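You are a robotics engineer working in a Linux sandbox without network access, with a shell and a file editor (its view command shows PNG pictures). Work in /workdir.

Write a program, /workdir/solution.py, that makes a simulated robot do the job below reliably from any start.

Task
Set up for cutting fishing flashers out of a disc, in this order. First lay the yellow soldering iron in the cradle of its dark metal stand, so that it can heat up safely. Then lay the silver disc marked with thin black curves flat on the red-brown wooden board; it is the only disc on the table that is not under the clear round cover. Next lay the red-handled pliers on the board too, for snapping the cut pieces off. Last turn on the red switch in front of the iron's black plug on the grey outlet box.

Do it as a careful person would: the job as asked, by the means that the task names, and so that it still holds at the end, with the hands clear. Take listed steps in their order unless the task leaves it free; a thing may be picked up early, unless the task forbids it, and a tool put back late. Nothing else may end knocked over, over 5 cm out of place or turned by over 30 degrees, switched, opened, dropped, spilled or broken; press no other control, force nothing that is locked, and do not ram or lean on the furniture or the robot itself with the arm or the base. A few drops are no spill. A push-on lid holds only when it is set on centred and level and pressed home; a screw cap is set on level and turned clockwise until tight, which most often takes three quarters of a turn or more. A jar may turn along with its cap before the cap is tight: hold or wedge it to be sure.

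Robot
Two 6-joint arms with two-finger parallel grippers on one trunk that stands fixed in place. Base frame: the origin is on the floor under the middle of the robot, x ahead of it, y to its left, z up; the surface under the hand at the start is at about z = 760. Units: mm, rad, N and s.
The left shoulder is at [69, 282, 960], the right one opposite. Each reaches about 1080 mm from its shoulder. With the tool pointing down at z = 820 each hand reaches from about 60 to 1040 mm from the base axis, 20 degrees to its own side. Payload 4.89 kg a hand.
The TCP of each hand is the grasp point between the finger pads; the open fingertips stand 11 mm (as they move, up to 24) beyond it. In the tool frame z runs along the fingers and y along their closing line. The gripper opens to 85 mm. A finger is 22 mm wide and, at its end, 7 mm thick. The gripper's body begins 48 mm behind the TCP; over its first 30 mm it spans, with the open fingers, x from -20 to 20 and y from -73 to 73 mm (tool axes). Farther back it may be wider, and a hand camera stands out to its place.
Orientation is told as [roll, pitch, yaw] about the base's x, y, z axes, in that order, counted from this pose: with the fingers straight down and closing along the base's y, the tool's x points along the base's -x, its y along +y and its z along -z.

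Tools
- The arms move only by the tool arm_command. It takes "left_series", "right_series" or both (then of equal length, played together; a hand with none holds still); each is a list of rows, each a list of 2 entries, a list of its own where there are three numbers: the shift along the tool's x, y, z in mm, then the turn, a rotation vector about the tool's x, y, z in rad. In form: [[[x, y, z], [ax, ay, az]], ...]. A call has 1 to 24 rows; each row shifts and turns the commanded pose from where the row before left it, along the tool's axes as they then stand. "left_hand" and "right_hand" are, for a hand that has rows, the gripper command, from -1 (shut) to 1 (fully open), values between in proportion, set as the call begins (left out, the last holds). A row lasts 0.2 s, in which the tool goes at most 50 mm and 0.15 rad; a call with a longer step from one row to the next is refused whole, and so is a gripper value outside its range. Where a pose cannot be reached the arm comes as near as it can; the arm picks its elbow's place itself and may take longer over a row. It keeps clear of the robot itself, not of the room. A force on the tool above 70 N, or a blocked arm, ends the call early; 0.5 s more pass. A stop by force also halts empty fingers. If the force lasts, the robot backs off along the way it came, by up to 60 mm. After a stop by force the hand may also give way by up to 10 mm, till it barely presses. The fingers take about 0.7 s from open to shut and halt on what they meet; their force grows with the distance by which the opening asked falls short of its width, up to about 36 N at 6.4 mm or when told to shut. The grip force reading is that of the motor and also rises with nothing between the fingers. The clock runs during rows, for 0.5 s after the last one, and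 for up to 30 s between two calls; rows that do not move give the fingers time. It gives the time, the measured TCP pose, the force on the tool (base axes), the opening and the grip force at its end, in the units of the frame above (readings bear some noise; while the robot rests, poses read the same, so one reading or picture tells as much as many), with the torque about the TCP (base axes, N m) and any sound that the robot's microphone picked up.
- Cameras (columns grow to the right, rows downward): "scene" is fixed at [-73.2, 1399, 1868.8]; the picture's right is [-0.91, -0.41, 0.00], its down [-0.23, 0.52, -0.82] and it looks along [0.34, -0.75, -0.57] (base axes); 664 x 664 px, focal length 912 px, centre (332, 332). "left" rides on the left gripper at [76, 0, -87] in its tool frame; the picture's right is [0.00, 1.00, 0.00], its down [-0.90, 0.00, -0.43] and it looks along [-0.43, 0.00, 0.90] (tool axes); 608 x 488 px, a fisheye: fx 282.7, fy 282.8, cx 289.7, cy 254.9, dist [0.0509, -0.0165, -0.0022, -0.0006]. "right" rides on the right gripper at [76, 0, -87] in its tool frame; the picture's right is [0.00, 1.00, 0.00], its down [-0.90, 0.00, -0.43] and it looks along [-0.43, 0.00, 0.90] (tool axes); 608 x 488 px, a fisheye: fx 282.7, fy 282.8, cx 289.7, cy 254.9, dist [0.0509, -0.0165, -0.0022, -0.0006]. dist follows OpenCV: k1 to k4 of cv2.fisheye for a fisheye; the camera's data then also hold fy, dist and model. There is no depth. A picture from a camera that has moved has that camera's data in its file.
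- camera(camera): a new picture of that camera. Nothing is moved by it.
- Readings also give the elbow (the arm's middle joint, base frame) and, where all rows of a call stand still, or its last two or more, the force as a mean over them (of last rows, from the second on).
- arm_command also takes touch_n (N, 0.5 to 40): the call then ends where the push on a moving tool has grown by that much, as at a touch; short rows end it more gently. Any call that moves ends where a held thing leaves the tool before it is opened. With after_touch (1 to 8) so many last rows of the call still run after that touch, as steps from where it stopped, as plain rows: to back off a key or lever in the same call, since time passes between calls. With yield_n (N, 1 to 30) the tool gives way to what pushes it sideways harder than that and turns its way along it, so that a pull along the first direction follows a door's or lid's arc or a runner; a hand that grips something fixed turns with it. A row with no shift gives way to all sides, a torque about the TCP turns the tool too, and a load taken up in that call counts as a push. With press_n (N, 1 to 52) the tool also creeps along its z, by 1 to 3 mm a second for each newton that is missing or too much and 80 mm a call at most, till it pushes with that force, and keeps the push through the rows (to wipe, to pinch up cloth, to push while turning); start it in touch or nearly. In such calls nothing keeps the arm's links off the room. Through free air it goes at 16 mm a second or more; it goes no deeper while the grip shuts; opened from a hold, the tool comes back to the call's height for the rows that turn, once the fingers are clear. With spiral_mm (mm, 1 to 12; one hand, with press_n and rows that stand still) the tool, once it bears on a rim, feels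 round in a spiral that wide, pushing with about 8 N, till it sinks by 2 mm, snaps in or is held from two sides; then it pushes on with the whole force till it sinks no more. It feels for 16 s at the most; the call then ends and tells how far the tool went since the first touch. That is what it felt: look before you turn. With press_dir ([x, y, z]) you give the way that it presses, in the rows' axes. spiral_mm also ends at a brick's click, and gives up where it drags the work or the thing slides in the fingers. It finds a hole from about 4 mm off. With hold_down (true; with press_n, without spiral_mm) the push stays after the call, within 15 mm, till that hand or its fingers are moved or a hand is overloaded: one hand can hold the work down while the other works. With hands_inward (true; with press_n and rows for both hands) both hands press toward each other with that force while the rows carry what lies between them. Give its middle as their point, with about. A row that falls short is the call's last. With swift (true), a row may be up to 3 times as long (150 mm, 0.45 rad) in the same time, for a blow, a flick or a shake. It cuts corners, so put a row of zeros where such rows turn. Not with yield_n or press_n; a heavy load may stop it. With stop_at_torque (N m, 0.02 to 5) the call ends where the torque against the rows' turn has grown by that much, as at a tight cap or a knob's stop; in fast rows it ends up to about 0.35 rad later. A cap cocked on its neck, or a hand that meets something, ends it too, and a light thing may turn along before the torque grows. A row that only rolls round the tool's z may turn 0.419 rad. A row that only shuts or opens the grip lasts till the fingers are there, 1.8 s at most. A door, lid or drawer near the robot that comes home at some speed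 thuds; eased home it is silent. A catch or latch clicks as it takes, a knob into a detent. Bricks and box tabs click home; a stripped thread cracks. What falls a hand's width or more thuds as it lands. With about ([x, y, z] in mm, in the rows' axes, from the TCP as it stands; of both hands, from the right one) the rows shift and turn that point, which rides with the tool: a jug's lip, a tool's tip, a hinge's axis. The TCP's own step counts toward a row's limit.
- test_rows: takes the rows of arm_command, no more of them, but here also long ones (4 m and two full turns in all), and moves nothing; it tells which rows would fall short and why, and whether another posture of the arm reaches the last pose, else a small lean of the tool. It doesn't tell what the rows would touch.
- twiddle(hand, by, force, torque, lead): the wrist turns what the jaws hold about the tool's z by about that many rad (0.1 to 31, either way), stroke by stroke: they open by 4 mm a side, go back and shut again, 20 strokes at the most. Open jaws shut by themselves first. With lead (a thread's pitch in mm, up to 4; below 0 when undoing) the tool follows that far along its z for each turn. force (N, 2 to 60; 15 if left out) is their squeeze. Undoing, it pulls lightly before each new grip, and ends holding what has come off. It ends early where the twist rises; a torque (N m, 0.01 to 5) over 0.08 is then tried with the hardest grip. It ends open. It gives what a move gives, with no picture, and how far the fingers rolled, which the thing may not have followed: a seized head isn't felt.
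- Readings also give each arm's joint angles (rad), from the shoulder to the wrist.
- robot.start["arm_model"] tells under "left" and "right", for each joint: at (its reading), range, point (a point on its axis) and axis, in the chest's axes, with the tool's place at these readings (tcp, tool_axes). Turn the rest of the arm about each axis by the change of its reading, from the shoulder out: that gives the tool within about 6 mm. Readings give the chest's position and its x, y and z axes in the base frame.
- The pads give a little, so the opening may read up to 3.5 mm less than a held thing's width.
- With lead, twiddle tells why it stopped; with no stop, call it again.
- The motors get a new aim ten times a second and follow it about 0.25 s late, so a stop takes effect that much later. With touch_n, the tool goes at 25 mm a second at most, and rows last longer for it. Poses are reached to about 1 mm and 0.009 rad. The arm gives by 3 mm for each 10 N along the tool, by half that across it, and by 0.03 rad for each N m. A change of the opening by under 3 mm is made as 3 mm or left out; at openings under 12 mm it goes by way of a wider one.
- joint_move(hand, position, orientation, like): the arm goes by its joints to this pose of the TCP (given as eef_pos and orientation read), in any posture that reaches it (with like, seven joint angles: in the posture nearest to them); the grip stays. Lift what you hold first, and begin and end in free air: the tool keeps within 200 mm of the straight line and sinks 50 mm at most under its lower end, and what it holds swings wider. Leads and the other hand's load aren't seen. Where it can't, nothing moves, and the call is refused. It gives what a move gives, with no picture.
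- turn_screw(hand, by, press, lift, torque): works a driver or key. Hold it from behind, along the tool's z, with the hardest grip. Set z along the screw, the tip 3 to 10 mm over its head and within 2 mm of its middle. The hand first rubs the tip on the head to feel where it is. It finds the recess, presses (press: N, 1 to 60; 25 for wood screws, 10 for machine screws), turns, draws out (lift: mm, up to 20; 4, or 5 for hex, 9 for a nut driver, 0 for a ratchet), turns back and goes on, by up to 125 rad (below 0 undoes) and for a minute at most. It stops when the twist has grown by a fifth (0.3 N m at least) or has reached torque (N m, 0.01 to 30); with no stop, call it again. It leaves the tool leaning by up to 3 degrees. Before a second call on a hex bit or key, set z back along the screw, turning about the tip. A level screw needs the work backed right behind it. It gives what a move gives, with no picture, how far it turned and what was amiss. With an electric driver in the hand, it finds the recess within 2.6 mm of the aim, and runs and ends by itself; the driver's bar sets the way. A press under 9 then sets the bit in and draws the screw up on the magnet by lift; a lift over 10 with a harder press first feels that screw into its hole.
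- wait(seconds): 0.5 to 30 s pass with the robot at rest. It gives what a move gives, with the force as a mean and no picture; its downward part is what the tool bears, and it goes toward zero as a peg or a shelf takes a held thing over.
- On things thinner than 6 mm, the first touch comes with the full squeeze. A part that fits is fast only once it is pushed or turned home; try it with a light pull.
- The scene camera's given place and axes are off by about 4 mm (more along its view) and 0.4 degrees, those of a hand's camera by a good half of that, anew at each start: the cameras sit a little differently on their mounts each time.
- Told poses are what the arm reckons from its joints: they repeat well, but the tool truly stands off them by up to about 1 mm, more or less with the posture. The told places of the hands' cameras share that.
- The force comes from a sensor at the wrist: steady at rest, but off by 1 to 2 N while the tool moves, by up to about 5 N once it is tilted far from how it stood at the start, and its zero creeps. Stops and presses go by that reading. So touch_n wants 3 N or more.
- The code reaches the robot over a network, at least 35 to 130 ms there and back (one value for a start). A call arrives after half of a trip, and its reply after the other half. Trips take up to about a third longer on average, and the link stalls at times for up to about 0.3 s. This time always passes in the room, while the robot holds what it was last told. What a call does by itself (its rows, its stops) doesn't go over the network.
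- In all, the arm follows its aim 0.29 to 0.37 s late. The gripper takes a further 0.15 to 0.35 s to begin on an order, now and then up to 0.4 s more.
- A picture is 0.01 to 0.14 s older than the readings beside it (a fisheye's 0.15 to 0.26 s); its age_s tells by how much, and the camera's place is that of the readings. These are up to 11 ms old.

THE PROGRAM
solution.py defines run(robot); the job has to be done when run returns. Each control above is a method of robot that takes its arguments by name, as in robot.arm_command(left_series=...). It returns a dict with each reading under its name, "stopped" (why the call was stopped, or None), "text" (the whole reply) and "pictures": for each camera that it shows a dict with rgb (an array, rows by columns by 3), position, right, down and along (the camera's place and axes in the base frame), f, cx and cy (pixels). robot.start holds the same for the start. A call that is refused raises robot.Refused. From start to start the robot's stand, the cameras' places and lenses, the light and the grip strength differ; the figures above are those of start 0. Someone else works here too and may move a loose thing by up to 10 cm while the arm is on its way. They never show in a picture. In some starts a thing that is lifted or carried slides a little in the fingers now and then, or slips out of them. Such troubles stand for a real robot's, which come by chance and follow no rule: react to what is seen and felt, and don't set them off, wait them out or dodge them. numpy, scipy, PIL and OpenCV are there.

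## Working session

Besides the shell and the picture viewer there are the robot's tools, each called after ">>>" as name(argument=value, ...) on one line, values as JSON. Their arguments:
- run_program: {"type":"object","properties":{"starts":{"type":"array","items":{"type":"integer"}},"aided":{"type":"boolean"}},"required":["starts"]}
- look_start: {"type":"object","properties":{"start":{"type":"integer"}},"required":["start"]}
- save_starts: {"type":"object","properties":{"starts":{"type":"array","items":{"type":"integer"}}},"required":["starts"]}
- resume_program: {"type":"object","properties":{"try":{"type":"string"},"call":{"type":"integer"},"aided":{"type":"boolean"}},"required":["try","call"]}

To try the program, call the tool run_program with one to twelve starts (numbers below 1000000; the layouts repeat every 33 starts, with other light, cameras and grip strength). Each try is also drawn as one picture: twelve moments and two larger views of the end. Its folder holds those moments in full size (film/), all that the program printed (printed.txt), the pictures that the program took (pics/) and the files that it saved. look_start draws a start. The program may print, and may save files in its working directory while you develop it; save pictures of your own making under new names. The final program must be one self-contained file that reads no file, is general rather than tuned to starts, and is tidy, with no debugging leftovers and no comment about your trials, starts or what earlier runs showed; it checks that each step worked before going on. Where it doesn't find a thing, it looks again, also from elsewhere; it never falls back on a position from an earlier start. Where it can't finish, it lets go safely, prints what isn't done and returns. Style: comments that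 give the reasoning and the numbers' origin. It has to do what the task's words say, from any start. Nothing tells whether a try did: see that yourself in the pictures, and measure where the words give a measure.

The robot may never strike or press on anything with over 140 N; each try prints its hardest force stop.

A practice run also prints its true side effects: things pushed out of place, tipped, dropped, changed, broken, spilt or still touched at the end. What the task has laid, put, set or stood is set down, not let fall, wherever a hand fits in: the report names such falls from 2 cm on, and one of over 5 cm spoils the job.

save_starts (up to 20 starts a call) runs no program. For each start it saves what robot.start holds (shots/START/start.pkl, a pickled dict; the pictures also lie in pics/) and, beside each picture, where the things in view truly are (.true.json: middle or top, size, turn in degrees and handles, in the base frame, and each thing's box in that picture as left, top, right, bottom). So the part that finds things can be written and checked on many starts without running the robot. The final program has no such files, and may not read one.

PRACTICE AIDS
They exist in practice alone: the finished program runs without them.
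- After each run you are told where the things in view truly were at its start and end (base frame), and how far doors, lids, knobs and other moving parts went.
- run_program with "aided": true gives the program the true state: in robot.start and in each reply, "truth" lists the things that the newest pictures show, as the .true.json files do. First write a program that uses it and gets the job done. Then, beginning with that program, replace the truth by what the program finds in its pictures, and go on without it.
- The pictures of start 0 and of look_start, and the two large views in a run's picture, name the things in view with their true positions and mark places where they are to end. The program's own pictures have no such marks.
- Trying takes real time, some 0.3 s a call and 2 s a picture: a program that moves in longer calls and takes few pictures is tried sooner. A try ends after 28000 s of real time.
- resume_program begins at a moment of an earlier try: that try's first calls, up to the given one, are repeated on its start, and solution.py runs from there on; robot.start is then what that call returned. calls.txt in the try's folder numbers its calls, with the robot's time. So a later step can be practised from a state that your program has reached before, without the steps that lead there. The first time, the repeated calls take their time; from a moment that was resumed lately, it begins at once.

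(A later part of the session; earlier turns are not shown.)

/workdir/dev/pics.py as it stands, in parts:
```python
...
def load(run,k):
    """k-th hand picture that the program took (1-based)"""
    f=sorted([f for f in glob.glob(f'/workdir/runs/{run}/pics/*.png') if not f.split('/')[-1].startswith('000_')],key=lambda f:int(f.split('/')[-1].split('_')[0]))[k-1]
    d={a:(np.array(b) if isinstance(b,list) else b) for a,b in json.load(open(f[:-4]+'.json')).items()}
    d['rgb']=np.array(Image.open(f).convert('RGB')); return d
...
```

```bash
cd /workdir && sed -n 620,900p dev/main.py; cat dev/build.sh dev/build_force.sh dev/resume.py dev/force.py dev/tail.py dev/t_disc.py
```

```text
    def lay_iron(self):
        arm = self.use(self.left)
        self.locate(arm, BOARD)
        stand = self.find_stand()

        def grips(place):
            # On the yellow handle, 8 mm behind the middle, so that the fingers later pass between
            # the two Vs. The camera is on the tip's side, clear of the cord.
            pose = pose_for(place[:3], (0, 0, place[3] + np.pi), (8, 0, 6))
            return [Grip([pose], opening, (21, 32)) for opening in (55, 41)]

        def in_cradle(ahead):
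            # 19 mm behind the stand's middle the front V bears the shaft, about 10 mm clear of the nut.
            middle = stand[:3] - 19 * heading(stand[3]) + CRADLE_HEIGHT * UP
            return pose_for(middle, (0, 0, stand[3] + np.pi), (ahead, 0, 6))

        self.pick(arm, IRON, grips)
        carry = TABLE + 105  # the iron passes 30 mm over the Vs
        arm.rise(carry, step=20)
        goal = in_cradle(8)
        arm.move(np.r_[goal[:2], carry, goal[3:]], step=25)

        # On the way the stand may have been moved, and the iron may have slid in the fingers.
        picture = arm.look()
        near = [shifted(stand, [x, y, 0]) for x, y in product((-6, 6), repeat=2)]
        now, score = refine_best(picture, STAND_CORNERS, near, free=[0, 1])
        if score < STAND_CORNERS.enough or np.linalg.norm(now - stand) > 18:  # two views differ by up to half that
            raise Setback("the stand has been moved")
        hand = np.r_[arm.pose[:3] - 3 * UP, arm.pose[5] + np.pi, 0]  # as high as the collar, which lay raised
        near = [shifted(hand, ahead * heading(hand[3])) for ahead in range(-6, 23, 7)]
        iron, score = refine_best(picture, IRON_COLLAR, near, free=[0, 1])
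        if score < IRON_COLLAR.enough:
            raise Setback("the iron has slid far in the fingers")

        goal = in_cradle(seen_from(hand, iron)[0])
        arm.move(shifted(goal, 35 * UP), step=15)
        arm.set_down(goal, push=5)
        self.laid.add(IRON.name)
        arm.rise(CLEAR, step=25)

    def iron_in_stand(self):
        if IRON.name not in self.laid:
            return False
        picture = self.use(self.left).look_at(self.last_seen[STAND.name])
        stand = follow(picture, STAND, self.last_seen[STAND.name])
        if stand is None:
            return False
        iron, score = search(picture, IRON._replace(heights=[TABLE + CRADLE_HEIGHT]), stand)
        if score < IRON.enough:
            return False
        self.last_seen[IRON.name] = iron
        # Seated in both Vs it is centred and parallel. Less than 7 mm behind the stand's middle its
        # nut would ride on the front V; 40 mm behind, only the tip would.
        ahead, aside = seen_from(stand, iron)
        return -40 < ahead < -7 and abs(aside) < 8 and abs(np.sin(iron[3] - stand[3])) < 0.1

    # ---- the disc

    def pinch_disc(self):
        """Takes the disc by its faces where it overhangs the jar, with a level hand."""
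        arm = self.left
        disc, _ = self.locate(arm, DISC)
        # The fingers point across the robot's front and 30 degrees back: straight across, the
        # wrist's axes would line up. The TCP ends 2 mm outside the rim, so the pads cover 22 mm of
        # the disc and stop 11 mm short of the lid.
        yaw = -np.pi / 6
        level = (-np.pi / 2, 0, yaw)

        def before(gap, above):
            return pose_for(disc[:3] + above * UP, level, (0, 0, DISC_RADIUS + gap))

        waiting = before(60, 100)
        upright = np.r_[waiting[:2], waiting[2] + 50, 0, 0, yaw]
        if not arm.reaches(upright, waiting, before(60, 0)):
            raise Setback("the disc lies out of reach")
        arm.travel(upright, 36)
        arm.move(waiting)
        # 3 mm high on purpose: lifting the rim a little is harmless, pressing on the jar is not.
        for gap in (60, 2):
            if arm.move(before(gap, 3), step=20 if gap > 2 else 5, touch=None if gap > 2 else 5):
                raise Setback("the hand met something on its way to the disc")
            # From here the disc is a mere line, but the lid under it shows from the side.
            picture = arm.look()
            toward = disc[:2] - picture.shot["position"][:2]
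            near = [np.r_[disc[:2], disc[2] + above, np.arctan2(*toward[::-1]), 0] for above in range(-18, 19, 6)]
            lid, score = refine_best(picture, JAR_LID, near)
            # A distance follows only from an apparent size, and so is less sure than a bearing. That
            # goes for the lid's distance here, and for the disc's height as seen from above.
            if score < JAR_LID.enough or np.any(np.abs(seen_from(lid, disc)) > (30, 15)):
                raise Setback("the jar is not where the disc was seen")
            if gap > 2:
                disc[2] += 0.7 * (lid[2] + 1 - disc[2])
        if not arm.take(0.5, 4):  # it is 1.2 mm thick; empty fingers read 0
            arm.grip(36)
            raise Setback("the fingers missed the disc")
        # Off the jar and away from it before the disc is tilted.
        arm.move(before(2, 25), step=8)
        arm.move(before(95, 30), step=20)

    def board_spot(self, side, inset):
        """The point `inset` in from both edges at the board's near left (1) or right (-1) corner."""
        board = self.last_seen[BOARD.name]
        local = np.sign(seen_from(board, board[:2] + [-1, side])) * (BOARD_HALF - inset)
        return board[:3] + turned(np.r_[local, 0], board[3])

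    def confirm_board(self, arm):
        """From just above it a third of the board's outline shows, which scores 0.5 in its place."""
        if match(arm.look(), BOARD, self.last_seen[BOARD.name], 20)[0] < 0.3:
            raise Setback("the board has been moved")

    def lay_disc(self):
        arm = self.use(self.left)
        self.locate(arm, BOARD)
        self.pinch_disc()
        yaw = -np.pi / 12
        forward = heading(yaw - np.pi / 2)

        def sloped(point, degrees, tool_point):
            return pose_for(point, (np.radians(degrees - 90), 0, yaw), tool_point)

        # Like a spatula: the far rim goes down first. At 36 degrees the gripper's body clears the
        # board even with the lower fingertip just above it.
        far_rim, finger_corner = (0, 0, 2 * DISC_RADIUS + 2), (0, 21, 23)
        spot = self.board_spot(1, 120)
        self.last_seen[DISC_ON_BOARD.name] = np.r_[spot, 0, 0]  # also where to look if it slips out
        arm.move(sloped(spot + DISC_RADIUS * forward + 30 * UP, 36, far_rim), step=22)
        self.confirm_board(arm)
        arm.move(sloped(spot + DISC_RADIUS * forward + 12 * UP, 36, far_rim), step=12)
        arm.move(sloped(spot + DISC_RADIUS * forward + 2 * UP, 36, far_rim), step=2, touch=4)
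        # The near rim now rests on the lower finger, which lowers it and slides out from under it.
        arm.release(26)
        arm.move(sloped(spot - 42 * forward + 3 * UP, 36, finger_corner), step=6)
        arm.move(sloped(spot - 52 * forward + 3 * UP, 50, finger_corner), step=15)
        arm.move(shifted(arm.pose, -30 * forward), step=6)
        arm.rise(CLEAR)

    def disc_on_board(self):
        expected = self.last_seen.get(DISC_ON_BOARD.name)
        if expected is None:
            return False
        disc = follow(self.use(self.left).look_at(expected), DISC_ON_BOARD, expected)
        if disc is None:
            return False
        self.last_seen[DISC_ON_BOARD.name] = disc
        return self.on_board(disc, DISC_RADIUS) and abs(disc[2] - BOARD_TOP) < 15

    # ---- the pliers

    def lay_pliers(self):
        self.locate(self.use(self.left), BOARD)
        on_left = PLIERS.name in self.last_seen and self.last_seen[PLIERS.name][1] > 0
        arm = self.use(self.left if on_left else self.right)
        lean = 0.3  # pointed outward over the board, this adds the 70 mm of reach that are needed there

        def poses(point, yaws, above):
            return [pose_for(point, (0, -lean, yaw), (0, 0, above / np.cos(lean))) for yaw in yaws]

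        def grips(place):
            # Across both handles (53 mm), 10 mm behind the middle, where they balance. Wide open,
            # they fit between the fingers only 30 mm nearer the hinge; that grip shuts them, proves
            # too narrow and is taken anew. At 16 mm above their axis the TCP leaves 2.5 mm between
            # the leaning fingertips and the table.
            point = place[:3] + (30 * np.clip((place[4] - 0.05) / 0.18, 0, 1) - 10) * heading(place[3])
            found = [Grip(poses(point, (place[3] + np.pi, place[3]), 16), 80, (47, 60))]
            # Where a finger has no room beside them, by one handle (12 mm), with the other finger
            # between the two. Fingers this close together reach 5 mm farther down.
            for behind, side in product((25, 50), (1, -1)):
                middle = Edge(None, np.array([-behind, 19.5 * side, 0]), 0, PLIERS_HINGE, -side)
                yaw = place[3] - side * place[4]
                found.append(Grip(poses(place[:3] + laid_out(middle, place), (yaw, yaw + np.pi), 21), 27, (7, 18)))
            return found

        place = self.pick(arm, PLIERS, grips)
        in_hand = tool_axes(arm.pose[3:]).T @ (place[:3] - arm.pose[:3])
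        # Along the corner's diagonal and 105 mm in from both edges, the pliers (173 by 53) stay
        # 25 mm inside the board.
        spot = self.board_spot(-1, 105)
        diagonal = self.board_spot(-1, 106) - spot
        goal = pose_for(spot + 8 * UP, (0, -lean, np.arctan2(diagonal[1], diagonal[0])), in_hand)

        # A steel tool is not carried over the cord, the pot or the switches. It goes lengthwise
        # along the bare strip between the stand and the table's front edge, and turns off short of the jar.
        carry = TABLE + 115  # high enough to pass 30 mm over the stand all the same
        arm.rise(carry, step=20)
        stand = self.last_seen[STAND.name][:2]
        x, y = arm.pose[:2] - stand
        if y < (80 if x < 0 else -200):  # otherwise they are past the stand, or behind it and past the pot
            for corner in stand + [(-105, y + 40), (-105, 120)]:
                arm.move(np.r_[corner, carry, 0, -lean, np.pi / 2], step=30)
        arm.move(np.r_[goal[:2], carry, goal[3:]], step=30)
        self.confirm_board(arm)
        arm.move(shifted(goal, 35 * UP), step=15)
        self.last_seen[PLIERS.name] = np.r_[goal[:2], BOARD_TOP + 8, goal[5], 0]
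        arm.set_down(goal, push=5)
        self.laid.add(PLIERS.name)
        arm.rise(CLEAR, step=25)

    def pliers_on_board(self):
        if PLIERS.name not in self.laid:
            return False
        expected = self.last_seen[PLIERS.name]
        picture = self.use(self.left).look_at(expected)
        pliers, score = search(picture, PLIERS._replace(heights=[BOARD_TOP + 8]), expected)
        if score < PLIERS.enough:
            return False
        self.last_seen[PLIERS.name] = pliers
        tip = 87 * heading(pliers[3])
        outline = pliers[:3] + np.vstack([tip, *(laid_out(edge, pliers) for edge in PLIERS.edges)])
        disc = self.last_seen[DISC_ON_BOARD.name]
        return all(self.on_board(point) and np.linalg.norm(seen_from(disc, point)) > DISC_RADIUS for point in outline)

    # ---- the switch

    def switch_on(self):
        arm = self.use(self.right)
        rocker, _ = self.locate(arm, SWITCH)
        # The raised end, marked I, is the one toward the plug. Leaning keeps the hand off the plug
        # and makes one edge of the shut fingertips (11 mm aside, 24 mm out) the lowest part.
        spot = rocker[:3] + 9.5 * heading(rocker[3])
        on_rocker = pose_for(spot, (0, -0.35, rocker[3]), (11, 0, 24))
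        arm.travel(shifted(on_rocker, 20 * UP), 0)
        clicks = arm.clicks
        arm.move(shifted(on_rocker, -8 * UP), step=1.5, touch=3)
        first, rest = arm.pose[2], arm.force[2]
        while arm.clicks == clicks and arm.force[2] - rest < 48 and arm.pose[2] > first - 8:
            arm.move(shifted(arm.pose, -2 * UP))  # 7 N more each time; a switch takes 40 N at most
        arm.move(shifted(arm.pose, 25 * UP), step=10)
        arm.move(shifted(on_rocker, -10 * UP), step=1.5, touch=3)
        second = arm.pose[2]
        self.switched = arm.clicks > clicks or first - second > 2.5
        arm.rise(CLEAR, step=25)


# holds: tells whether the step's result is there; until it has been done, without looking.
Step = namedtuple("Step", "name do holds")


def ensure(bench, step):
    """Does a step until it holds, a few times at most, and tells whether it does."""
    for attempts_left in range(ATTEMPTS, -1, -1):
        try:
            if step.holds():
                return True
            if attempts_left:
                step.do()
        except Setback as setback:
            print(f"Setback while trying to {step.name}: {setback}.")
            bench.left.recover()
            bench.right.recover()
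    return False


def run(robot):
    bench = Bench(robot)
    laying = [Step("lay the iron in its stand", bench.lay_iron, bench.iron_in_stand),
              Step("lay the disc on the board", bench.lay_disc, bench.disc_on_board),
              Step("lay the pliers on the board", bench.lay_pliers, bench.pliers_on_board)]
    switching = Step("turn on the iron's switch", bench.switch_on, lambda: bench.switched)
    done = {step.name: False for step in (*laying, switching)}
    # The power goes on only after the earlier steps have been looked over once more.
    for step in (*laying, *laying[:2], switching):
        done[step.name] = ensure(bench, step)
        if not done[step.name]:
            break
    for arm in (bench.left, bench.right):
        with suppress(Setback):
            arm.park()
    missing = [name for name in done if not done[name]]
    print(f"Not done: {'; '.join(missing)}." if missing else "All done.")
#!/bin/bash
cd /workdir
if [ "$1" = clean ]; then cp dev/main.py solution.py; else cat dev/main.py dev/tail.py > solution.py; fi
python3 -c "import solution" && rm -rf __pycache__ && wc -l solution.py
#!/bin/bash
cd /workdir; (cat dev/main.py dev/tail.py; sed "s/CASES_HERE/$1/" dev/force.py) > solution.py; python3 -c "import solution" && rm -rf __pycache__


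# ======== development only: begin at the pliers step
_init = Bench.__init__
def _init2(self, robot):
    robot.start.setdefault("arm_model", {'left': {'point': [[60.0, 420.0, 0.0]]}, 'right': {'point': [[60.0, -420.0, 0.0]]}})
    robot.start.setdefault("chest position", [0, 0, 960])
    _init(self, robot)
    self.locate(self.use(self.left), BOARD); self.find_stand()
    self.laid.add(IRON.name); self.last_seen[DISC_ON_BOARD.name] = np.r_[self.board_spot(1, 120), 0, 0]
Bench.__init__ = _init2


# ======== development only: forced drops, to exercise the recovery
import os as _os, re as _re
_CASES = CASES_HERE
_m = _re.search(r'start(\d+)', _os.getcwd())
_case = list(_CASES[(int(_m[1]) if _m else np.random.default_rng().integers(1000)) % len(_CASES)])
_move3 = Arm.move
def _move4(self, goal, **k):
    kind = {True: 'iron', False: 'pliers'}[self.held_width < 35] if self.held_width > 5 else 'disc'
    if _case and self.taken_at is not None and kind == _case[0] and np.linalg.norm((goal - self.pose)[:2]) > 80:
        if _case[1] >= 1:
            _case[1] -= 1; return _move3(self, goal, **k)
        print('FORCED', _case, _m and _m[1]); f = _case[1]; _case.clear()
        _move3(self, self.pose + f * (self.unwound(goal) - self.pose), **k)
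        self.grip(self.held_width + 25); self.grip(0)
        raise Setback('forced drop')
    return _move3(self, goal, **k)
Arm.move = _move4


# ======== development trace (not part of the final program)
import time as _time
np.set_printoptions(suppress=True, precision=1, linewidth=250)
_log = []
_state = {'clock': 0, 'pic': 0, 'depth': 0}
def _say(*a):
    _log.append('%6.1f ' % _state['clock'] + ' '.join(str(x) for x in a))
def _pl(p):
    if p[4]: return "[%.1f %.1f %.1f %.1fdeg sp%.2f]" % (p[0], p[1], p[2], np.degrees(wrap(p[3])), p[4])
    return '[%.1f %.1f %.1f %.1fdeg]' % (p[0], p[1], p[2], np.degrees(wrap(p[3])))
_search, _refine, _move, _read, _look, _grip, _run, _reaches = search, refine, Arm.move, Arm.read, Arm.look, Arm.grip, run, Arm.reaches
def search(picture, thing, centre, span=(130, 130)):
    _state['depth'] += 1; r = _search(picture, thing, centre, span); _state['depth'] -= 1
    _say('  search', thing.name, span[1], _pl(r[0]), 's=%.2f' % r[1]); return r
def refine(picture, thing, place, free=None):
    r = _refine(picture, thing, place, free)
    if not _state['depth']: _say('  refine', thing.name, _pl(place), '->', _pl(r[0]), 's=%.2f' % r[1])
    return r
_match = match
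def match(picture, thing, place, gap):
    r = _match(picture, thing, place, gap)
    if (thing is BOARD and gap == 20) or thing is STAND_PLATES: _say('  match', thing.name, '%.2f' % r[0])
    return r
def _read2(self, reply):
    _read(self, reply); _state['clock'] = reply['clock']; self.rep = reply
def _move2(self, goal, **k):
    try:
        return _move(self, goal, **k)
    except Setback as e:
        _say('SETBACK', e); raise
    finally:
        _say(self.side[0].upper(), 'move', goal[:3], np.degrees(goal[3:]), k, 'err', self.pose[:3] - goal[:3], 'F', self.force, 'w', self.opening, 'el %.2f' % self.rep[self.side + '_joint angles'][3], self.rep.get('heard') or '', (self.rep['stopped'] or '')[:70])
def _look2(self):
    _state['pic'] += 1; _say(self.side[0].upper(), 'PICTURE', _state['pic'], 'w', self.opening); return _look(self)
def _grip2(self, o):
    _grip(self, o); _say(self.side[0].upper(), 'grip', round(o, 1), '->', self.opening, 'F', self.force, self.rep.get('heard') or '')
def _reaches2(self, *p):
    r = _reaches(self, *p)
    if not r: _say('  unreachable', p[-1])
    return r
Arm.read, Arm.move, Arm.look, Arm.grip, Arm.reaches = _read2, _move2, _look2, _grip2, _reaches2
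def run(robot):
    try:
        _run(robot)
    finally:
        open('log.txt', 'w').write('\n'.join(_log) + '\n')
import sys,glob,re,numpy as np
sys.path.insert(0,'/workdir/dev')
import main as M, pics
np.set_printoptions(suppress=True,precision=2,linewidth=200)
def pic(run,k):
    p=M.Picture(pics.load(run,k),85.); red=p.cues['red']+p.cues['wood']
    p.cues['disc']=np.minimum(p.cues['olive'],2)*(1-red)-red
    return p
T=M.DISC_ON_BOARD._replace(edges=[M.circle('disc',60,count=48)])
print('94',M.search(pic('023_start94',14),T,(700,450)))
res=[];neg=[]
for d in sorted(glob.glob('/workdir/runs/0[12][839]_*')):
    try: L=open(d+'/log.txt').read().split('\n')
    except: continue
    run=d.split('/')[-1]
    for i,l in enumerate(L):
        if 'refine marked disc on' in l and 'PICTURE' in L[i-1] and run!='023_start94':
            k=int(L[i-1].split()[3]); p=np.array(re.findall(r'\[(-?[\d.]+) (-?[\d.]+) (-?[\d.]+)',l)[1],float)
            n,s=M.search(pic(run,k),T,p); res.append([np.linalg.norm(n[:2]-p[:2]),n[2],s,float(l.split('s=')[1])])
            neg.append(M.search(pic(run,10),T,p)[1]); break
a=np.array(res);print(len(a),a.min(0),a.max(0),'no disc',np.sort(neg)[-5:])
```

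```bash
cd /workdir && grep -n "" runs/023_start94/log.txt | sed -n 40,90p | cut -c1-230; sed -n 40,60p runs/023_start94/calls.txt | cut -c1-200
```

```text
40:  39.5   refine iron stand [558.8 53.7 760.0 89.6deg] -> [549.0 45.9 760.0 89.6deg] s=1.00
41:  39.5   refine iron's collar [552.9 14.5 861.0 89.6deg] -> [552.1 28.6 861.0 89.6deg] s=0.89
42:  39.5   refine iron's collar [552.9 21.5 861.0 89.6deg] -> [552.1 28.7 861.0 89.6deg] s=0.89
43:  39.5   refine iron's collar [552.9 28.5 861.0 89.6deg] -> [552.1 28.6 861.0 89.6deg] s=0.89
44:  39.5   refine iron's collar [553.0 35.5 861.0 89.6deg] -> [552.1 28.7 861.0 89.6deg] s=0.89
45:  39.5   refine iron's collar [553.0 42.5 861.0 89.6deg] -> [553.0 46.2 861.0 89.6deg] s=0.00
46:  41.1 L move [552.6  20.6 842. ] [  0.    0.  269.6] {'step': 15} err [-0.5  0.1 -0.1] F [ 0.1 -0.6 -1. ] w 26.5 el 1.72  
47:  42.7 L move [552.6  20.6 822. ] [  0.    0.  269.6] {'step': 5, 'touch': 5} err [0.5 0.  0.1] F [-0.8 -0.5 -0.4] w 26.5 el 1.73  
48:  44.8 L move [552.6  20.6 799. ] [  0.    0.  269.6] {'step': 2, 'touch': 5} err [ 0.4 -0.2 13.8] F [-0.9 -0.3  0. ] w 26.5 el 1.74  stopped in row 8 (left hand): the force on the tool changed by as much
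49:  46.3 L grip 46.5 -> 45.9 F [-0.8 -0.7  0.7] 
50:  48.3 L move [553.   20.3 920. ] [  0.1   0.  -90.4] {'step': 25} err [ 0.2  0.3 -0.2] F [-0.1 -0.4 -0.9] w 45.9 el 1.64  
51:  51.7 L move [608.8  47.7 923. ] [0. 0. 0.] {'opening': 85.0} err [ 0.1 -0.6  0.2] F [-0.9 -0.3  0.2] w 85.3 el 1.54  
52:  51.7 L PICTURE 9 w 85.3
53:  51.7   refine iron stand [552.8 47.7 760.0 89.6deg] -> [553.7 48.7 760.0 89.9deg] s=0.86
54:  51.7   search soldering iron 130 [553.8 30.6 801.0 90.7deg] s=0.92
55:  55.3 L move [ 704.9  386.1 1126.5] [  0.  -14.3  -3. ] {'opening': 85.0} err [0.6 0.5 0.4] F [-0.6 -1.5 -0.5] w 85.3 el 1.47  
56:  55.3 L PICTURE 10 w 85.3
57:  55.3   search wooden board 130 [752.9 383.7 772.0 90.1deg] s=0.98
58:  55.3   search marked disc 420 [986.4 810.7 737.6 0.0deg] s=0.24
59:  55.3   search marked disc 420 [462.4 318.0 846.9 0.0deg] s=0.96
60:  60.0 L move [ 518.4  318.  1009.9] [0. 0. 0.] {'opening': 85.0} err [ 0.5 -0.3 -0.6] F [-0.6  0.4 -0.1] w 85.3 el 1.96  
61:  60.0 L PICTURE 11 w 85.3
62:  60.0   search marked disc 130 [463.3 318.0 845.3 0.0deg] s=0.94
63:  62.4 L move [523.3 421.9 995.3] [  0.   0. -30.] {'opening': 36} err [-0.7  0.1 -0.1] F [-0.4 -0.9  0.3] w 36.5 el 2.00  
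64:  65.7 L move [523.3 421.9 945.3] [-90.   0. -30.] {} err [ 0.2 -0.3  0. ] F [-2.4  2.   4.5] w 36.5 el 1.45  
65:  67.7 L move [523.3 421.9 848.3] [-90.   0. -30.] {'step': 20, 'touch': None} err [ 0.  -0.1 -0.2] F [-2.7  2.6  3.3] w 36.5 el 1.47  
66:  67.7 L PICTURE 12 w 36.5
67:  67.7   refine jar under the disc [463.3 318.0 827.3 -100.2deg] -> [457.9 308.8 847.0 -100.2deg] s=0.86
68:  67.7   refine jar under the disc [463.3 318.0 833.3 -100.2deg] -> [457.9 308.7 847.0 -100.2deg] s=0.86
69:  67.7   refine jar under the disc [463.3 318.0 839.3 -100.2deg] -> [457.8 308.4 847.0 -100.2deg] s=0.86
70:  67.7   refine jar under the disc [463.3 318.0 845.3 -100.2deg] -> [457.9 308.0 847.0 -100.2deg] s=0.86
71:  67.7   refine jar under the disc [463.3 318.0 851.3 -100.2deg] -> [457.9 308.8 847.0 -100.2deg] s=0.86
72:  67.7   refine jar under the disc [463.3 318.0 857.3 -100.2deg] -> [457.6 307.7 846.9 -100.2deg] s=0.86
73:  67.7   refine jar under the disc [463.3 318.0 863.3 -100.2deg] -> [463.3 318.0 870.8 -100.2deg] s=0.00
74:  71.3 L move [494.3 371.6 850.2] [-90.   0. -30.] {'step': 5, 'touch': 5} err [-0.2  0.3  0.7] F [-1.8  2.8  3.4] w 36.5 el 1.62  
75:  71.3 L PICTURE 13 w 36.5
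76:  71.3   refine jar under the disc [463.3 318.0 829.2 -93.5deg] -> [460.5 315.4 846.7 -93.5deg] s=0.86
77:  71.3   refine jar under the disc [463.3 318.0 835.2 -93.5deg] -> [460.6 316.5 846.8 -93.5deg] s=0.86
78:  71.3   refine jar under the disc [463.3 318.0 841.2 -93.5deg] -> [460.5 315.6 846.7 -93.5deg] s=0.86
79:  71.3   refine jar under the disc [463.3 318.0 847.2 -93.5deg] -> [460.6 316.2 846.8 -93.5deg] s=0.86
80:  71.3   refine jar under the disc [463.3 318.0 853.2 -93.5deg] -> [460.6 315.7 846.7 -93.5deg] s=0.86
81:  71.3   refine jar under the disc [463.3 318.0 859.2 -93.5deg] -> [458.3 324.2 871.7 -93.5deg] s=0.00
82:  71.3   refine jar under the disc [463.3 318.0 865.2 -93.5deg] -> [463.3 318.0 872.7 -93.5deg] s=0.00
83:  73.3 L grip 0 -> 1.1 F [-3.  3.  3.] 
84:  75.0 L move [494.3 371.6 872.2] [-90.   0. -30.] {'step': 8} err [-0.3  0.2 -0.4] F [-2.7  2.4  3. ] w 1.1 el 1.62  
85:  76.9 L move [540.8 452.2 877.2] [-90.   0. -30.] {'step': 20} err [ 0.3 -0.3 -0.1] F [-2.9  1.5  3.5] w 1.1 el 1.36  
86:  79.5 SETBACK it slipped out of the fingers
87:  79.5 L move [732.8 501.  873.7] [-54.   0. -15.] {'step': 22} err [-56.6 -15.    1.5] F [-1.6  1.1  2.5] w 0.0 el 1.15  stopped in row 10 (left hand): the held thing left the tool; the comma
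88:  80.4 L grip 0 -> 0.0 F [-1.9  1.1  2.5] 
89:  82.4 L move [694.6 536.9 901. ] [-64.6  -0.1 -19.8] {'step': 15} err [-0.4  0.3 -0.5] F [-1.9  0.9  1.9] w 0.0 el 0.94  
90:  83.5 L move [694.2 537.2 920. ] [-64.6   0.  -19.8] {'step': 25} err [ 0.6 -0.1  0.3] F [-2.2  1.   2.4] w 0.0 el 0.92  
40 62.4 s arm_command
41 65.7 s arm_command
42 67.7 s arm_command
43 67.7 s camera
44 71.3 s arm_command
45 71.3 s camera
46 73.3 s arm_command
47 75.0 s arm_command
48 76.9 s arm_command
49 79.5 s arm_command
50 80.4 s arm_command
51 82.4 s arm_command
52 83.5 s arm_command
53 83.5 s test_rows
54 87.1 s arm_command
55 87.1 s camera
56 87.3 s test_rows
57 89.3 s arm_command
58 89.3 s camera
59 89.8 s test_rows
60 91.9 s arm_command
```

```bash
cd /workdir && grep -n "" runs/023_start85/log.txt | sed -n 40,80p | cut -c1-230; ls runs/023_start94 runs/023_start94/film; cat runs/023_start94/printed.txt
```

```text
40:  41.7   refine iron stand [554.2 3.9 760.0 89.9deg] -> [547.6 1.1 760.0 89.9deg] s=1.00
41:  41.7   refine iron's collar [547.7 -36.2 862.5 89.9deg] -> [545.2 -23.7 862.5 89.9deg] s=0.89
42:  41.7   refine iron's collar [547.7 -29.2 862.5 89.9deg] -> [545.2 -23.7 862.5 89.9deg] s=0.89
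43:  41.7   refine iron's collar [547.7 -22.2 862.5 89.9deg] -> [545.2 -23.7 862.5 89.9deg] s=0.89
44:  41.7   refine iron's collar [547.7 -15.2 862.5 89.9deg] -> [545.2 -23.7 862.5 89.9deg] s=0.89
45:  41.7   refine iron's collar [547.7 -8.2 862.5 89.9deg] -> [565.4 -15.3 862.5 89.9deg] s=0.02
46:  43.5 L move [548.1 -27.6 842. ] [  0.    0.  269.9] {'step': 15} err [-0.2  0.4 -0.3] F [-0.5 -0.3 -0.7] w 26.4 el 1.63  
47:  45.1 L move [548.1 -27.6 822. ] [  0.    0.  269.9] {'step': 5, 'touch': 5} err [ 0.3 -0.4  0.4] F [ 0.2 -0.3 -0.7] w 26.4 el 1.63  
48:  47.6 L move [548.1 -27.6 799. ] [  0.    0.  269.9] {'step': 2, 'touch': 5} err [ 1.3 -0.3 10.2] F [ 0.1  0.1 -0.4] w 26.4 el 1.64  stopped in row 10 (left hand): the force on the tool changed by as muc
49:  49.0 L grip 46.4 -> 46.4 F [-0.3  0.6 -0.1] 
50:  51.0 L move [548.5 -28.  920. ] [  0.2   0.1 -89.9] {'step': 25} err [ 0.4 -0.3  0.4] F [-0.2 -0.2 -0.6] w 46.4 el 1.55  
51:  54.5 L move [604.1  -2.1 923. ] [0. 0. 0.] {'opening': 85.0} err [ 0.2  0.7 -0.8] F [-0.6 -0.2  0.2] w 85.2 el 1.45  
52:  54.5 L PICTURE 9 w 85.2
53:  54.5   refine iron stand [548.2 -2.1 760.0 89.9deg] -> [548.6 -2.6 760.0 89.6deg] s=0.86
54:  54.5   search soldering iron 130 [548.1 -21.6 801.0 89.6deg] s=0.91
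55:  58.3 L move [ 698.3  338.6 1126.5] [  0.  -14.3  -7.3] {'opening': 85.0} err [ 0.1  0.4 -1.2] F [ 1.  -1.1  0.8] w 85.2 el 1.49  
56:  58.3 L PICTURE 10 w 85.2
57:  58.3   search wooden board 130 [746.2 332.6 772.0 89.8deg] s=1.00
58:  58.3   search marked disc 420 [870.3 571.5 898.9 0.0deg] s=0.36
59:  58.3   search marked disc 420 [456.9 267.6 844.6 0.0deg] s=0.95
60:  62.6 L move [ 512.9  267.6 1007.6] [0. 0. 0.] {'opening': 85.0} err [-0.1 -0.3 -0.1] F [0.  0.7 0.2] w 85.2 el 1.94  
61:  62.6 L PICTURE 11 w 85.2
62:  62.6   search marked disc 130 [458.1 267.7 847.6 0.0deg] s=0.98
63:  65.0 L move [518.1 371.7 997.6] [  0.   0. -30.] {'opening': 36} err [-0.1  0.   0.1] F [-0.4 -0.2 -0.1] w 36.0 el 2.00  
64:  68.4 L move [518.1 371.7 947.6] [-90.   0. -30.] {} err [0.3 0.6 0.6] F [-1.  -1.8 -4.8] w 36.0 el 1.52  
65:  70.4 L move [518.1 371.7 850.6] [-90.   0. -30.] {'step': 20, 'touch': None} err [-0.3 -0.3 -0.1] F [-1.1 -1.5 -4.3] w 36.0 el 1.55  
66:  70.4 L PICTURE 12 w 36.0
67:  70.4   refine jar under the disc [458.1 267.7 829.6 -99.5deg] -> [457.4 271.3 848.0 -99.5deg] s=0.88
68:  70.4   refine jar under the disc [458.1 267.7 835.6 -99.5deg] -> [457.0 266.4 847.9 -99.5deg] s=0.87
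69:  70.4   refine jar under the disc [458.1 267.7 841.6 -99.5deg] -> [457.8 272.6 848.0 -99.5deg] s=0.89
70:  70.4   refine jar under the disc [458.1 267.7 847.6 -99.5deg] -> [458.1 273.8 848.3 -99.5deg] s=0.88
71:  70.4   refine jar under the disc [458.1 267.7 853.6 -99.5deg] -> [458.0 273.2 848.1 -99.5deg] s=0.89
72:  70.4   refine jar under the disc [458.1 267.7 859.6 -99.5deg] -> [453.1 274.0 872.1 -99.5deg] s=0.00
73:  70.4   refine jar under the disc [458.1 267.7 865.6 -99.5deg] -> [458.1 267.7 873.1 -99.5deg] s=0.00
74:  74.1 L move [489.1 321.4 851.6] [-90.   0. -30.] {'step': 5, 'touch': 5} err [ 0.2  0.2 -0.2] F [-0.5 -1.3 -4.8] w 36.0 el 1.68  
75:  74.1 L PICTURE 13 w 36.0
76:  74.1   refine jar under the disc [458.1 267.7 830.6 -93.2deg] -> [458.1 271.8 846.9 -93.2deg] s=0.89
77:  74.1   refine jar under the disc [458.1 267.7 836.6 -93.2deg] -> [458.1 272.0 846.9 -93.2deg] s=0.89
78:  74.1   refine jar under the disc [458.1 267.7 842.6 -93.2deg] -> [457.8 270.9 846.9 -93.2deg] s=0.88
79:  74.1   refine jar under the disc [458.1 267.7 848.6 -93.2deg] -> [458.0 271.8 846.9 -93.2deg] s=0.89
80:  74.1   refine jar under the disc [458.1 267.7 854.6 -93.2deg] -> [458.1 272.0 846.9 -93.2deg] s=0.89
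runs/023_start94:
calls.txt
film
film.png
log.txt
pics
printed.txt
solution.py

runs/023_start94/film:
00_0s.png
01_22s.png
02_33s.png
03_52s.png
04_71s.png
05_89s.png
06_103s.png
07_123s.png
08_145s.png
09_174s.png
10_195s.png
11_228s.png
Setback while trying to lay the disc on the board: it slipped out of the fingers.
Setback while trying to lay the disc on the board: the marked disc could not be found.
Setback while trying to lay the disc on the board: the marked disc could not be found.
Setback while trying to lay the disc on the board: the marked disc could not be found.
Setback while trying to lay the disc on the board: the marked disc could not be found.
Setback while trying to lay the disc on the board: the marked disc could not be found.
Not done: lay the disc on the board; lay the pliers on the board; turn on the iron's switch.
```

```bash
cd /workdir && grep -h "'step': 2, 'touch': 4" runs/02[3]_*/log.txt runs/019_*/log.txt | cut -c1-170 | head -30; python3 - <<'E'
import sys; sys.path.insert(0,'dev')
import json
for t in json.load(open('shots/0/pics/000_scene.true.json')) if __import__('os').path.exists('shots/0/pics/000_scene.true.json') else []:
    print(t)
E
ls shots/0 shots/0/pics
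```

```text
  80.1 L move [730.8 497.3 845.7] [-54.   0. -15.] {'step': 2, 'touch': 4} err [-0.  -0.5 -0. ] F [-0.4 -2.8 -2.1] w 1.2 el 1.11  
  84.2 L move [677.7 501.8 845.7] [-54.   0. -15.] {'step': 2, 'touch': 4} err [ 1.   0.  -0.2] F [-1.5  2.1  0.7] w 1.3 el 1.31  
  84.1 L move [785.5 403.1 845.7] [-54.   0. -15.] {'step': 2, 'touch': 4} err [-0.4  1.1  0.7] F [2.4 3.5 4.4] w 1.1 el 1.02  
  84.0 L move [730.9 403.1 845.7] [-54.   0. -15.] {'step': 2, 'touch': 4} err [ 0.3 -0.3  0.2] F [ 0.8 -0.2  1.1] w 1.2 el 1.26  
  83.4 L move [680.  553.6 845.7] [-54.   0. -15.] {'step': 2, 'touch': 4} err [0.  0.1 0.1] F [-0.2  0.8  3.1] w 1.2 el 1.21  
  84.0 L move [677.9 402.6 845.7] [-54.   0. -15.] {'step': 2, 'touch': 4} err [-0.5 -0.3 -0. ] F [0.2 1.3 2. ] w 1.1 el 1.46  
  87.7 L move [728.  496.7 845.7] [-54.   0. -15.] {'step': 2, 'touch': 4} err [ 0.5  0.7 -0.1] F [-0.1  1.2  0.7] w 1.3 el 1.13  
  83.2 L move [677.  498.6 845.7] [-54.   0. -15.] {'step': 2, 'touch': 4} err [ 0.5  0.2 -0.1] F [-0.1  0.7 -0.1] w 1.1 el 1.33  
  86.5 L move [728.6 450.9 845.7] [-54.   0. -15.] {'step': 2, 'touch': 4} err [-0.4  0.1  0.1] F [ 3.6  0.2 -1.8] w 1.1 el 1.20  
  83.4 L move [678.2 403.  845.7] [-54.   0. -15.] {'step': 2, 'touch': 4} err [ 0.1 -0.1  0.4] F [-0.2  0.7  0.2] w 1.4 el 1.46  
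  89.0 L move [677.9 553.4 845.7] [-54.   0. -15.] {'step': 2, 'touch': 4} err [-0.5 -0.1 -0.5] F [-1.3 -1.1 -1. ] w 1.1 el 1.23  
  86.3 L move [680.4 402.  845.7] [-54.   0. -15.] {'step': 2, 'touch': 4} err [0.3 0.  0.2] F [ 1.5  1.1 -0.7] w 1.1 el 1.45  
  84.0 L move [724.3 499.8 845.7] [-54.   0. -15.] {'step': 2, 'touch': 4} err [ 0.3 -0.  -0.3] F [ 3.2 -0.1  1.1] w 1.1 el 1.14  
  83.0 L move [677.3 500.9 845.7] [-54.   0. -15.] {'step': 2, 'touch': 4} err [0.1 0.3 0.5] F [-1.  -1.2 -0.4] w 1.3 el 1.32  
  82.7 L move [730.3 452.1 845.7] [-54.   0. -15.] {'step': 2, 'touch': 4} err [ 0.7 -0.2  0.5] F [0.7 1.7 0.9] w 1.2 el 1.18  
  83.0 L move [678.4 450.8 845.7] [-54.   0. -15.] {'step': 2, 'touch': 4} err [ 0.2 -0.  -0.2] F [-1.7  1.3  0.1] w 1.2 el 1.40  
  83.1 L move [631.9 456.7 845.7] [-54.   0. -15.] {'step': 2, 'touch': 4} err [-0.3  1.1 -0.1] F [ 2.1 -0.4  0.2] w 1.2 el 1.54  
  86.2 L move [726.8 353.6 845.7] [-54.   0. -15.] {'step': 2, 'touch': 4} err [-0.2 -0.5  0.4] F [-0.1  2.   0.5] w 1.1 el 1.32  
  84.3 L move [780.6 398.2 845.7] [-54.   0. -15.] {'step': 2, 'touch': 4} err [ 0.3 -0.5 -0.6] F [0.8 3.7 2.7] w 1.1 el 1.05  
  82.3 L move [727.1 397.4 845.7] [-54.   0. -15.] {'step': 2, 'touch': 4} err [-0.2  0.1  0.4] F [5.8 2.3 0.6] w 1.2 el 1.28  
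  85.8 L move [683.2 549.6 845.7] [-54.   0. -15.] {'step': 2, 'touch': 4} err [-0.2  0.4 -0.2] F [ 0.5 -1.6  2.1] w 1.2 el 1.20  
  81.5 L move [682.4 404.4 845.7] [-54.   0. -15.] {'step': 2, 'touch': 4} err [0.3 0.4 0.3] F [-1.2 -0.3 -1.1] w 1.2 el 1.44  
time_s
things
shots/0:
pics
start.pkl

shots/0/pics:
000_left.json
000_left.png
000_left.true.json
000_right.json
000_right.png
000_right.true.json
000_scene.json
000_scene.png
000_scene.true.json
```

View /workdir/runs/023_start94/film/05_89s.png

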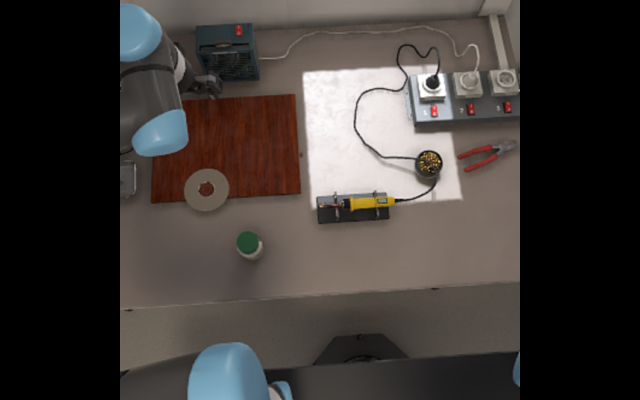

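```bash
cd /workdir && python3 - <<'E'
import json
for t in json.load(open('shots/0/pics/000_scene.true.json'))['things']:
    print({k:v for k,v in t.items() if k!='box'})
E
cat dev/edit.py
```

```text
{'name': 'soldering iron', 'centre': [712.0, 103.0, 782.0], 'size': [224.0, 37.0, 37.0], 'yaw': -90.0, 'tilt': 7, 'foot_top_z': [749.0, 814.0]}
{'name': 'iron stand cradle', 'top': [500.0, -10.0, 784.0], 'size': [190.0, 60.0], 'yaw': -90.0}
{'name': 'marked disc', 'centre': [410.0, 270.0, 847.0], 'size': [120.0, 120.0, 1.0], 'yaw': -90.0, 'tilt': 0, 'foot_top_z': [846.0, 848.0]}
{'name': 'teak board', 'centre': [700.0, 335.0, 766.0], 'size': [400.0, 300.0, 12.0], 'yaw': -90.0, 'tilt': 0, 'foot_top_z': [760.0, 772.0]}
{'name': 'pliers', 'centre': [623.0, -393.0, 768.0], 'size': [173.0, 40.0, 16.0], 'yaw': -72.0, 'tilt': 1, 'foot_top_z': [758.0, 777.0], 'handles': [[618.0, -353.0, 767.0]]}
{'name': 'first outlet switch', 'centre': [751.0, -247.0, 802.0], 'moves': 'turns', 'axis': [0.0, 1.0, 0.0], 'pivot': [752.0, -247.0, 799.0], 'now': -14.0, 'shut_open': [-14.0, 14.0]}
{'name': 'brass wool', 'centre': [605.0, -215.0, 785.0], 'size': [60.0, 60.0, 43.0], 'yaw': -70.0, 'tilt': 0, 'foot_top_z': [764.0, 807.0]}
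{'name': 'tip cleaner pot', 'centre': [605.0, -215.0, 779.0], 'size': [74.0, 72.0, 38.0], 'yaw': -70.0, 'tilt': 0, 'foot_top_z': [760.0, 798.0]}
{'name': 'iron stand', 'centre': [500.0, 0.0, 787.0], 'size': [190.0, 75.0, 54.0], 'yaw': -90.0, 'tilt': 0, 'foot_top_z': [760.0, 814.0]}
{'name': 'second outlet switch', 'centre': [751.0, -350.0, 802.0], 'moves': 'turns', 'axis': [0.0, 1.0, 0.0], 'pivot': [752.0, -350.0, 799.0], 'now': -14.0, 'shut_open': [-14.0, 14.0]}
{'name': 'fume fan switch', 'centre': [960.0, 270.0, 916.0], 'moves': 'turns', 'axis': [0.0, 1.0, 0.0], 'pivot': [961.0, 270.0, 913.0], 'now': -14.0, 'shut_open': [-14.0, 14.0]}
{'name': 'bead jar lid', 'centre': [410.0, 270.0, 839.0], 'size': [53.0, 52.0, 14.0], 'yaw': -90.0, 'tilt': 0, 'foot_top_z': [832.0, 846.0]}
{'name': 'dusty carbon filter', 'centre': [919.0, 310.0, 854.0], 'size': [124.0, 10.0, 160.0], 'yaw': -90.0, 'tilt': 0, 'foot_top_z': [774.0, 934.0]}
{'name': 'soldering iron plug', 'centre': [825.0, -247.0, 827.0], 'size': [36.0, 36.0, 57.0], 'yaw': -90.0, 'tilt': 0, 'foot_top_z': [798.0, 855.0]}
{'name': 'fishing line spool', 'centre': [966.0, 420.0, 1300.0], 'size': [89.0, 89.0, 20.0], 'yaw': -71.0, 'tilt': 0, 'foot_top_z': [1290.0, 1310.0]}
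{'name': 'fume fan plug', 'centre': [825.0, -350.0, 827.0], 'size': [36.0, 36.0, 57.0], 'yaw': -90.0, 'tilt': 0, 'foot_top_z': [798.0, 855.0]}
def sub(pairs,path='/workdir/dev/main.py'):
    s=open(path).read()
    for a,b in pairs:
        assert s.count(a)==1,(s.count(a),a)
        s=s.replace(a,b)
    open(path,'w').write(s)
```

```bash
cd /workdir && python3 - <<'E'
import json,glob
seen={}
for n in (0,10,20):
  for f in glob.glob(f'shots/{n}/pics/*.true.json'):
    for t in json.load(open(f))['things']:
        seen.setdefault(t['name'],t)
for k,t in seen.items():
    c=t.get('centre') or t.get('top')
    if c[1]>380: print({k:v for k,v in t.items() if k!='box'})
E
```

```text
{'name': 'fishing line spool', 'centre': [966.0, 420.0, 1300.0], 'size': [89.0, 89.0, 20.0], 'yaw': -71.0, 'tilt': 0, 'foot_top_z': [1290.0, 1310.0]}
{'name': 'spindle cover', 'centre': [765.0, 635.0, 788.0], 'size': [135.0, 135.0, 47.0], 'yaw': -90.0, 'tilt': 0, 'foot_top_z': [764.0, 811.0]}
{'name': 'spare disc', 'centre': [765.0, 635.0, 771.0], 'size': [120.0, 120.0, 1.0], 'yaw': -16.0, 'tilt': 0, 'foot_top_z': [770.0, 772.0]}
```

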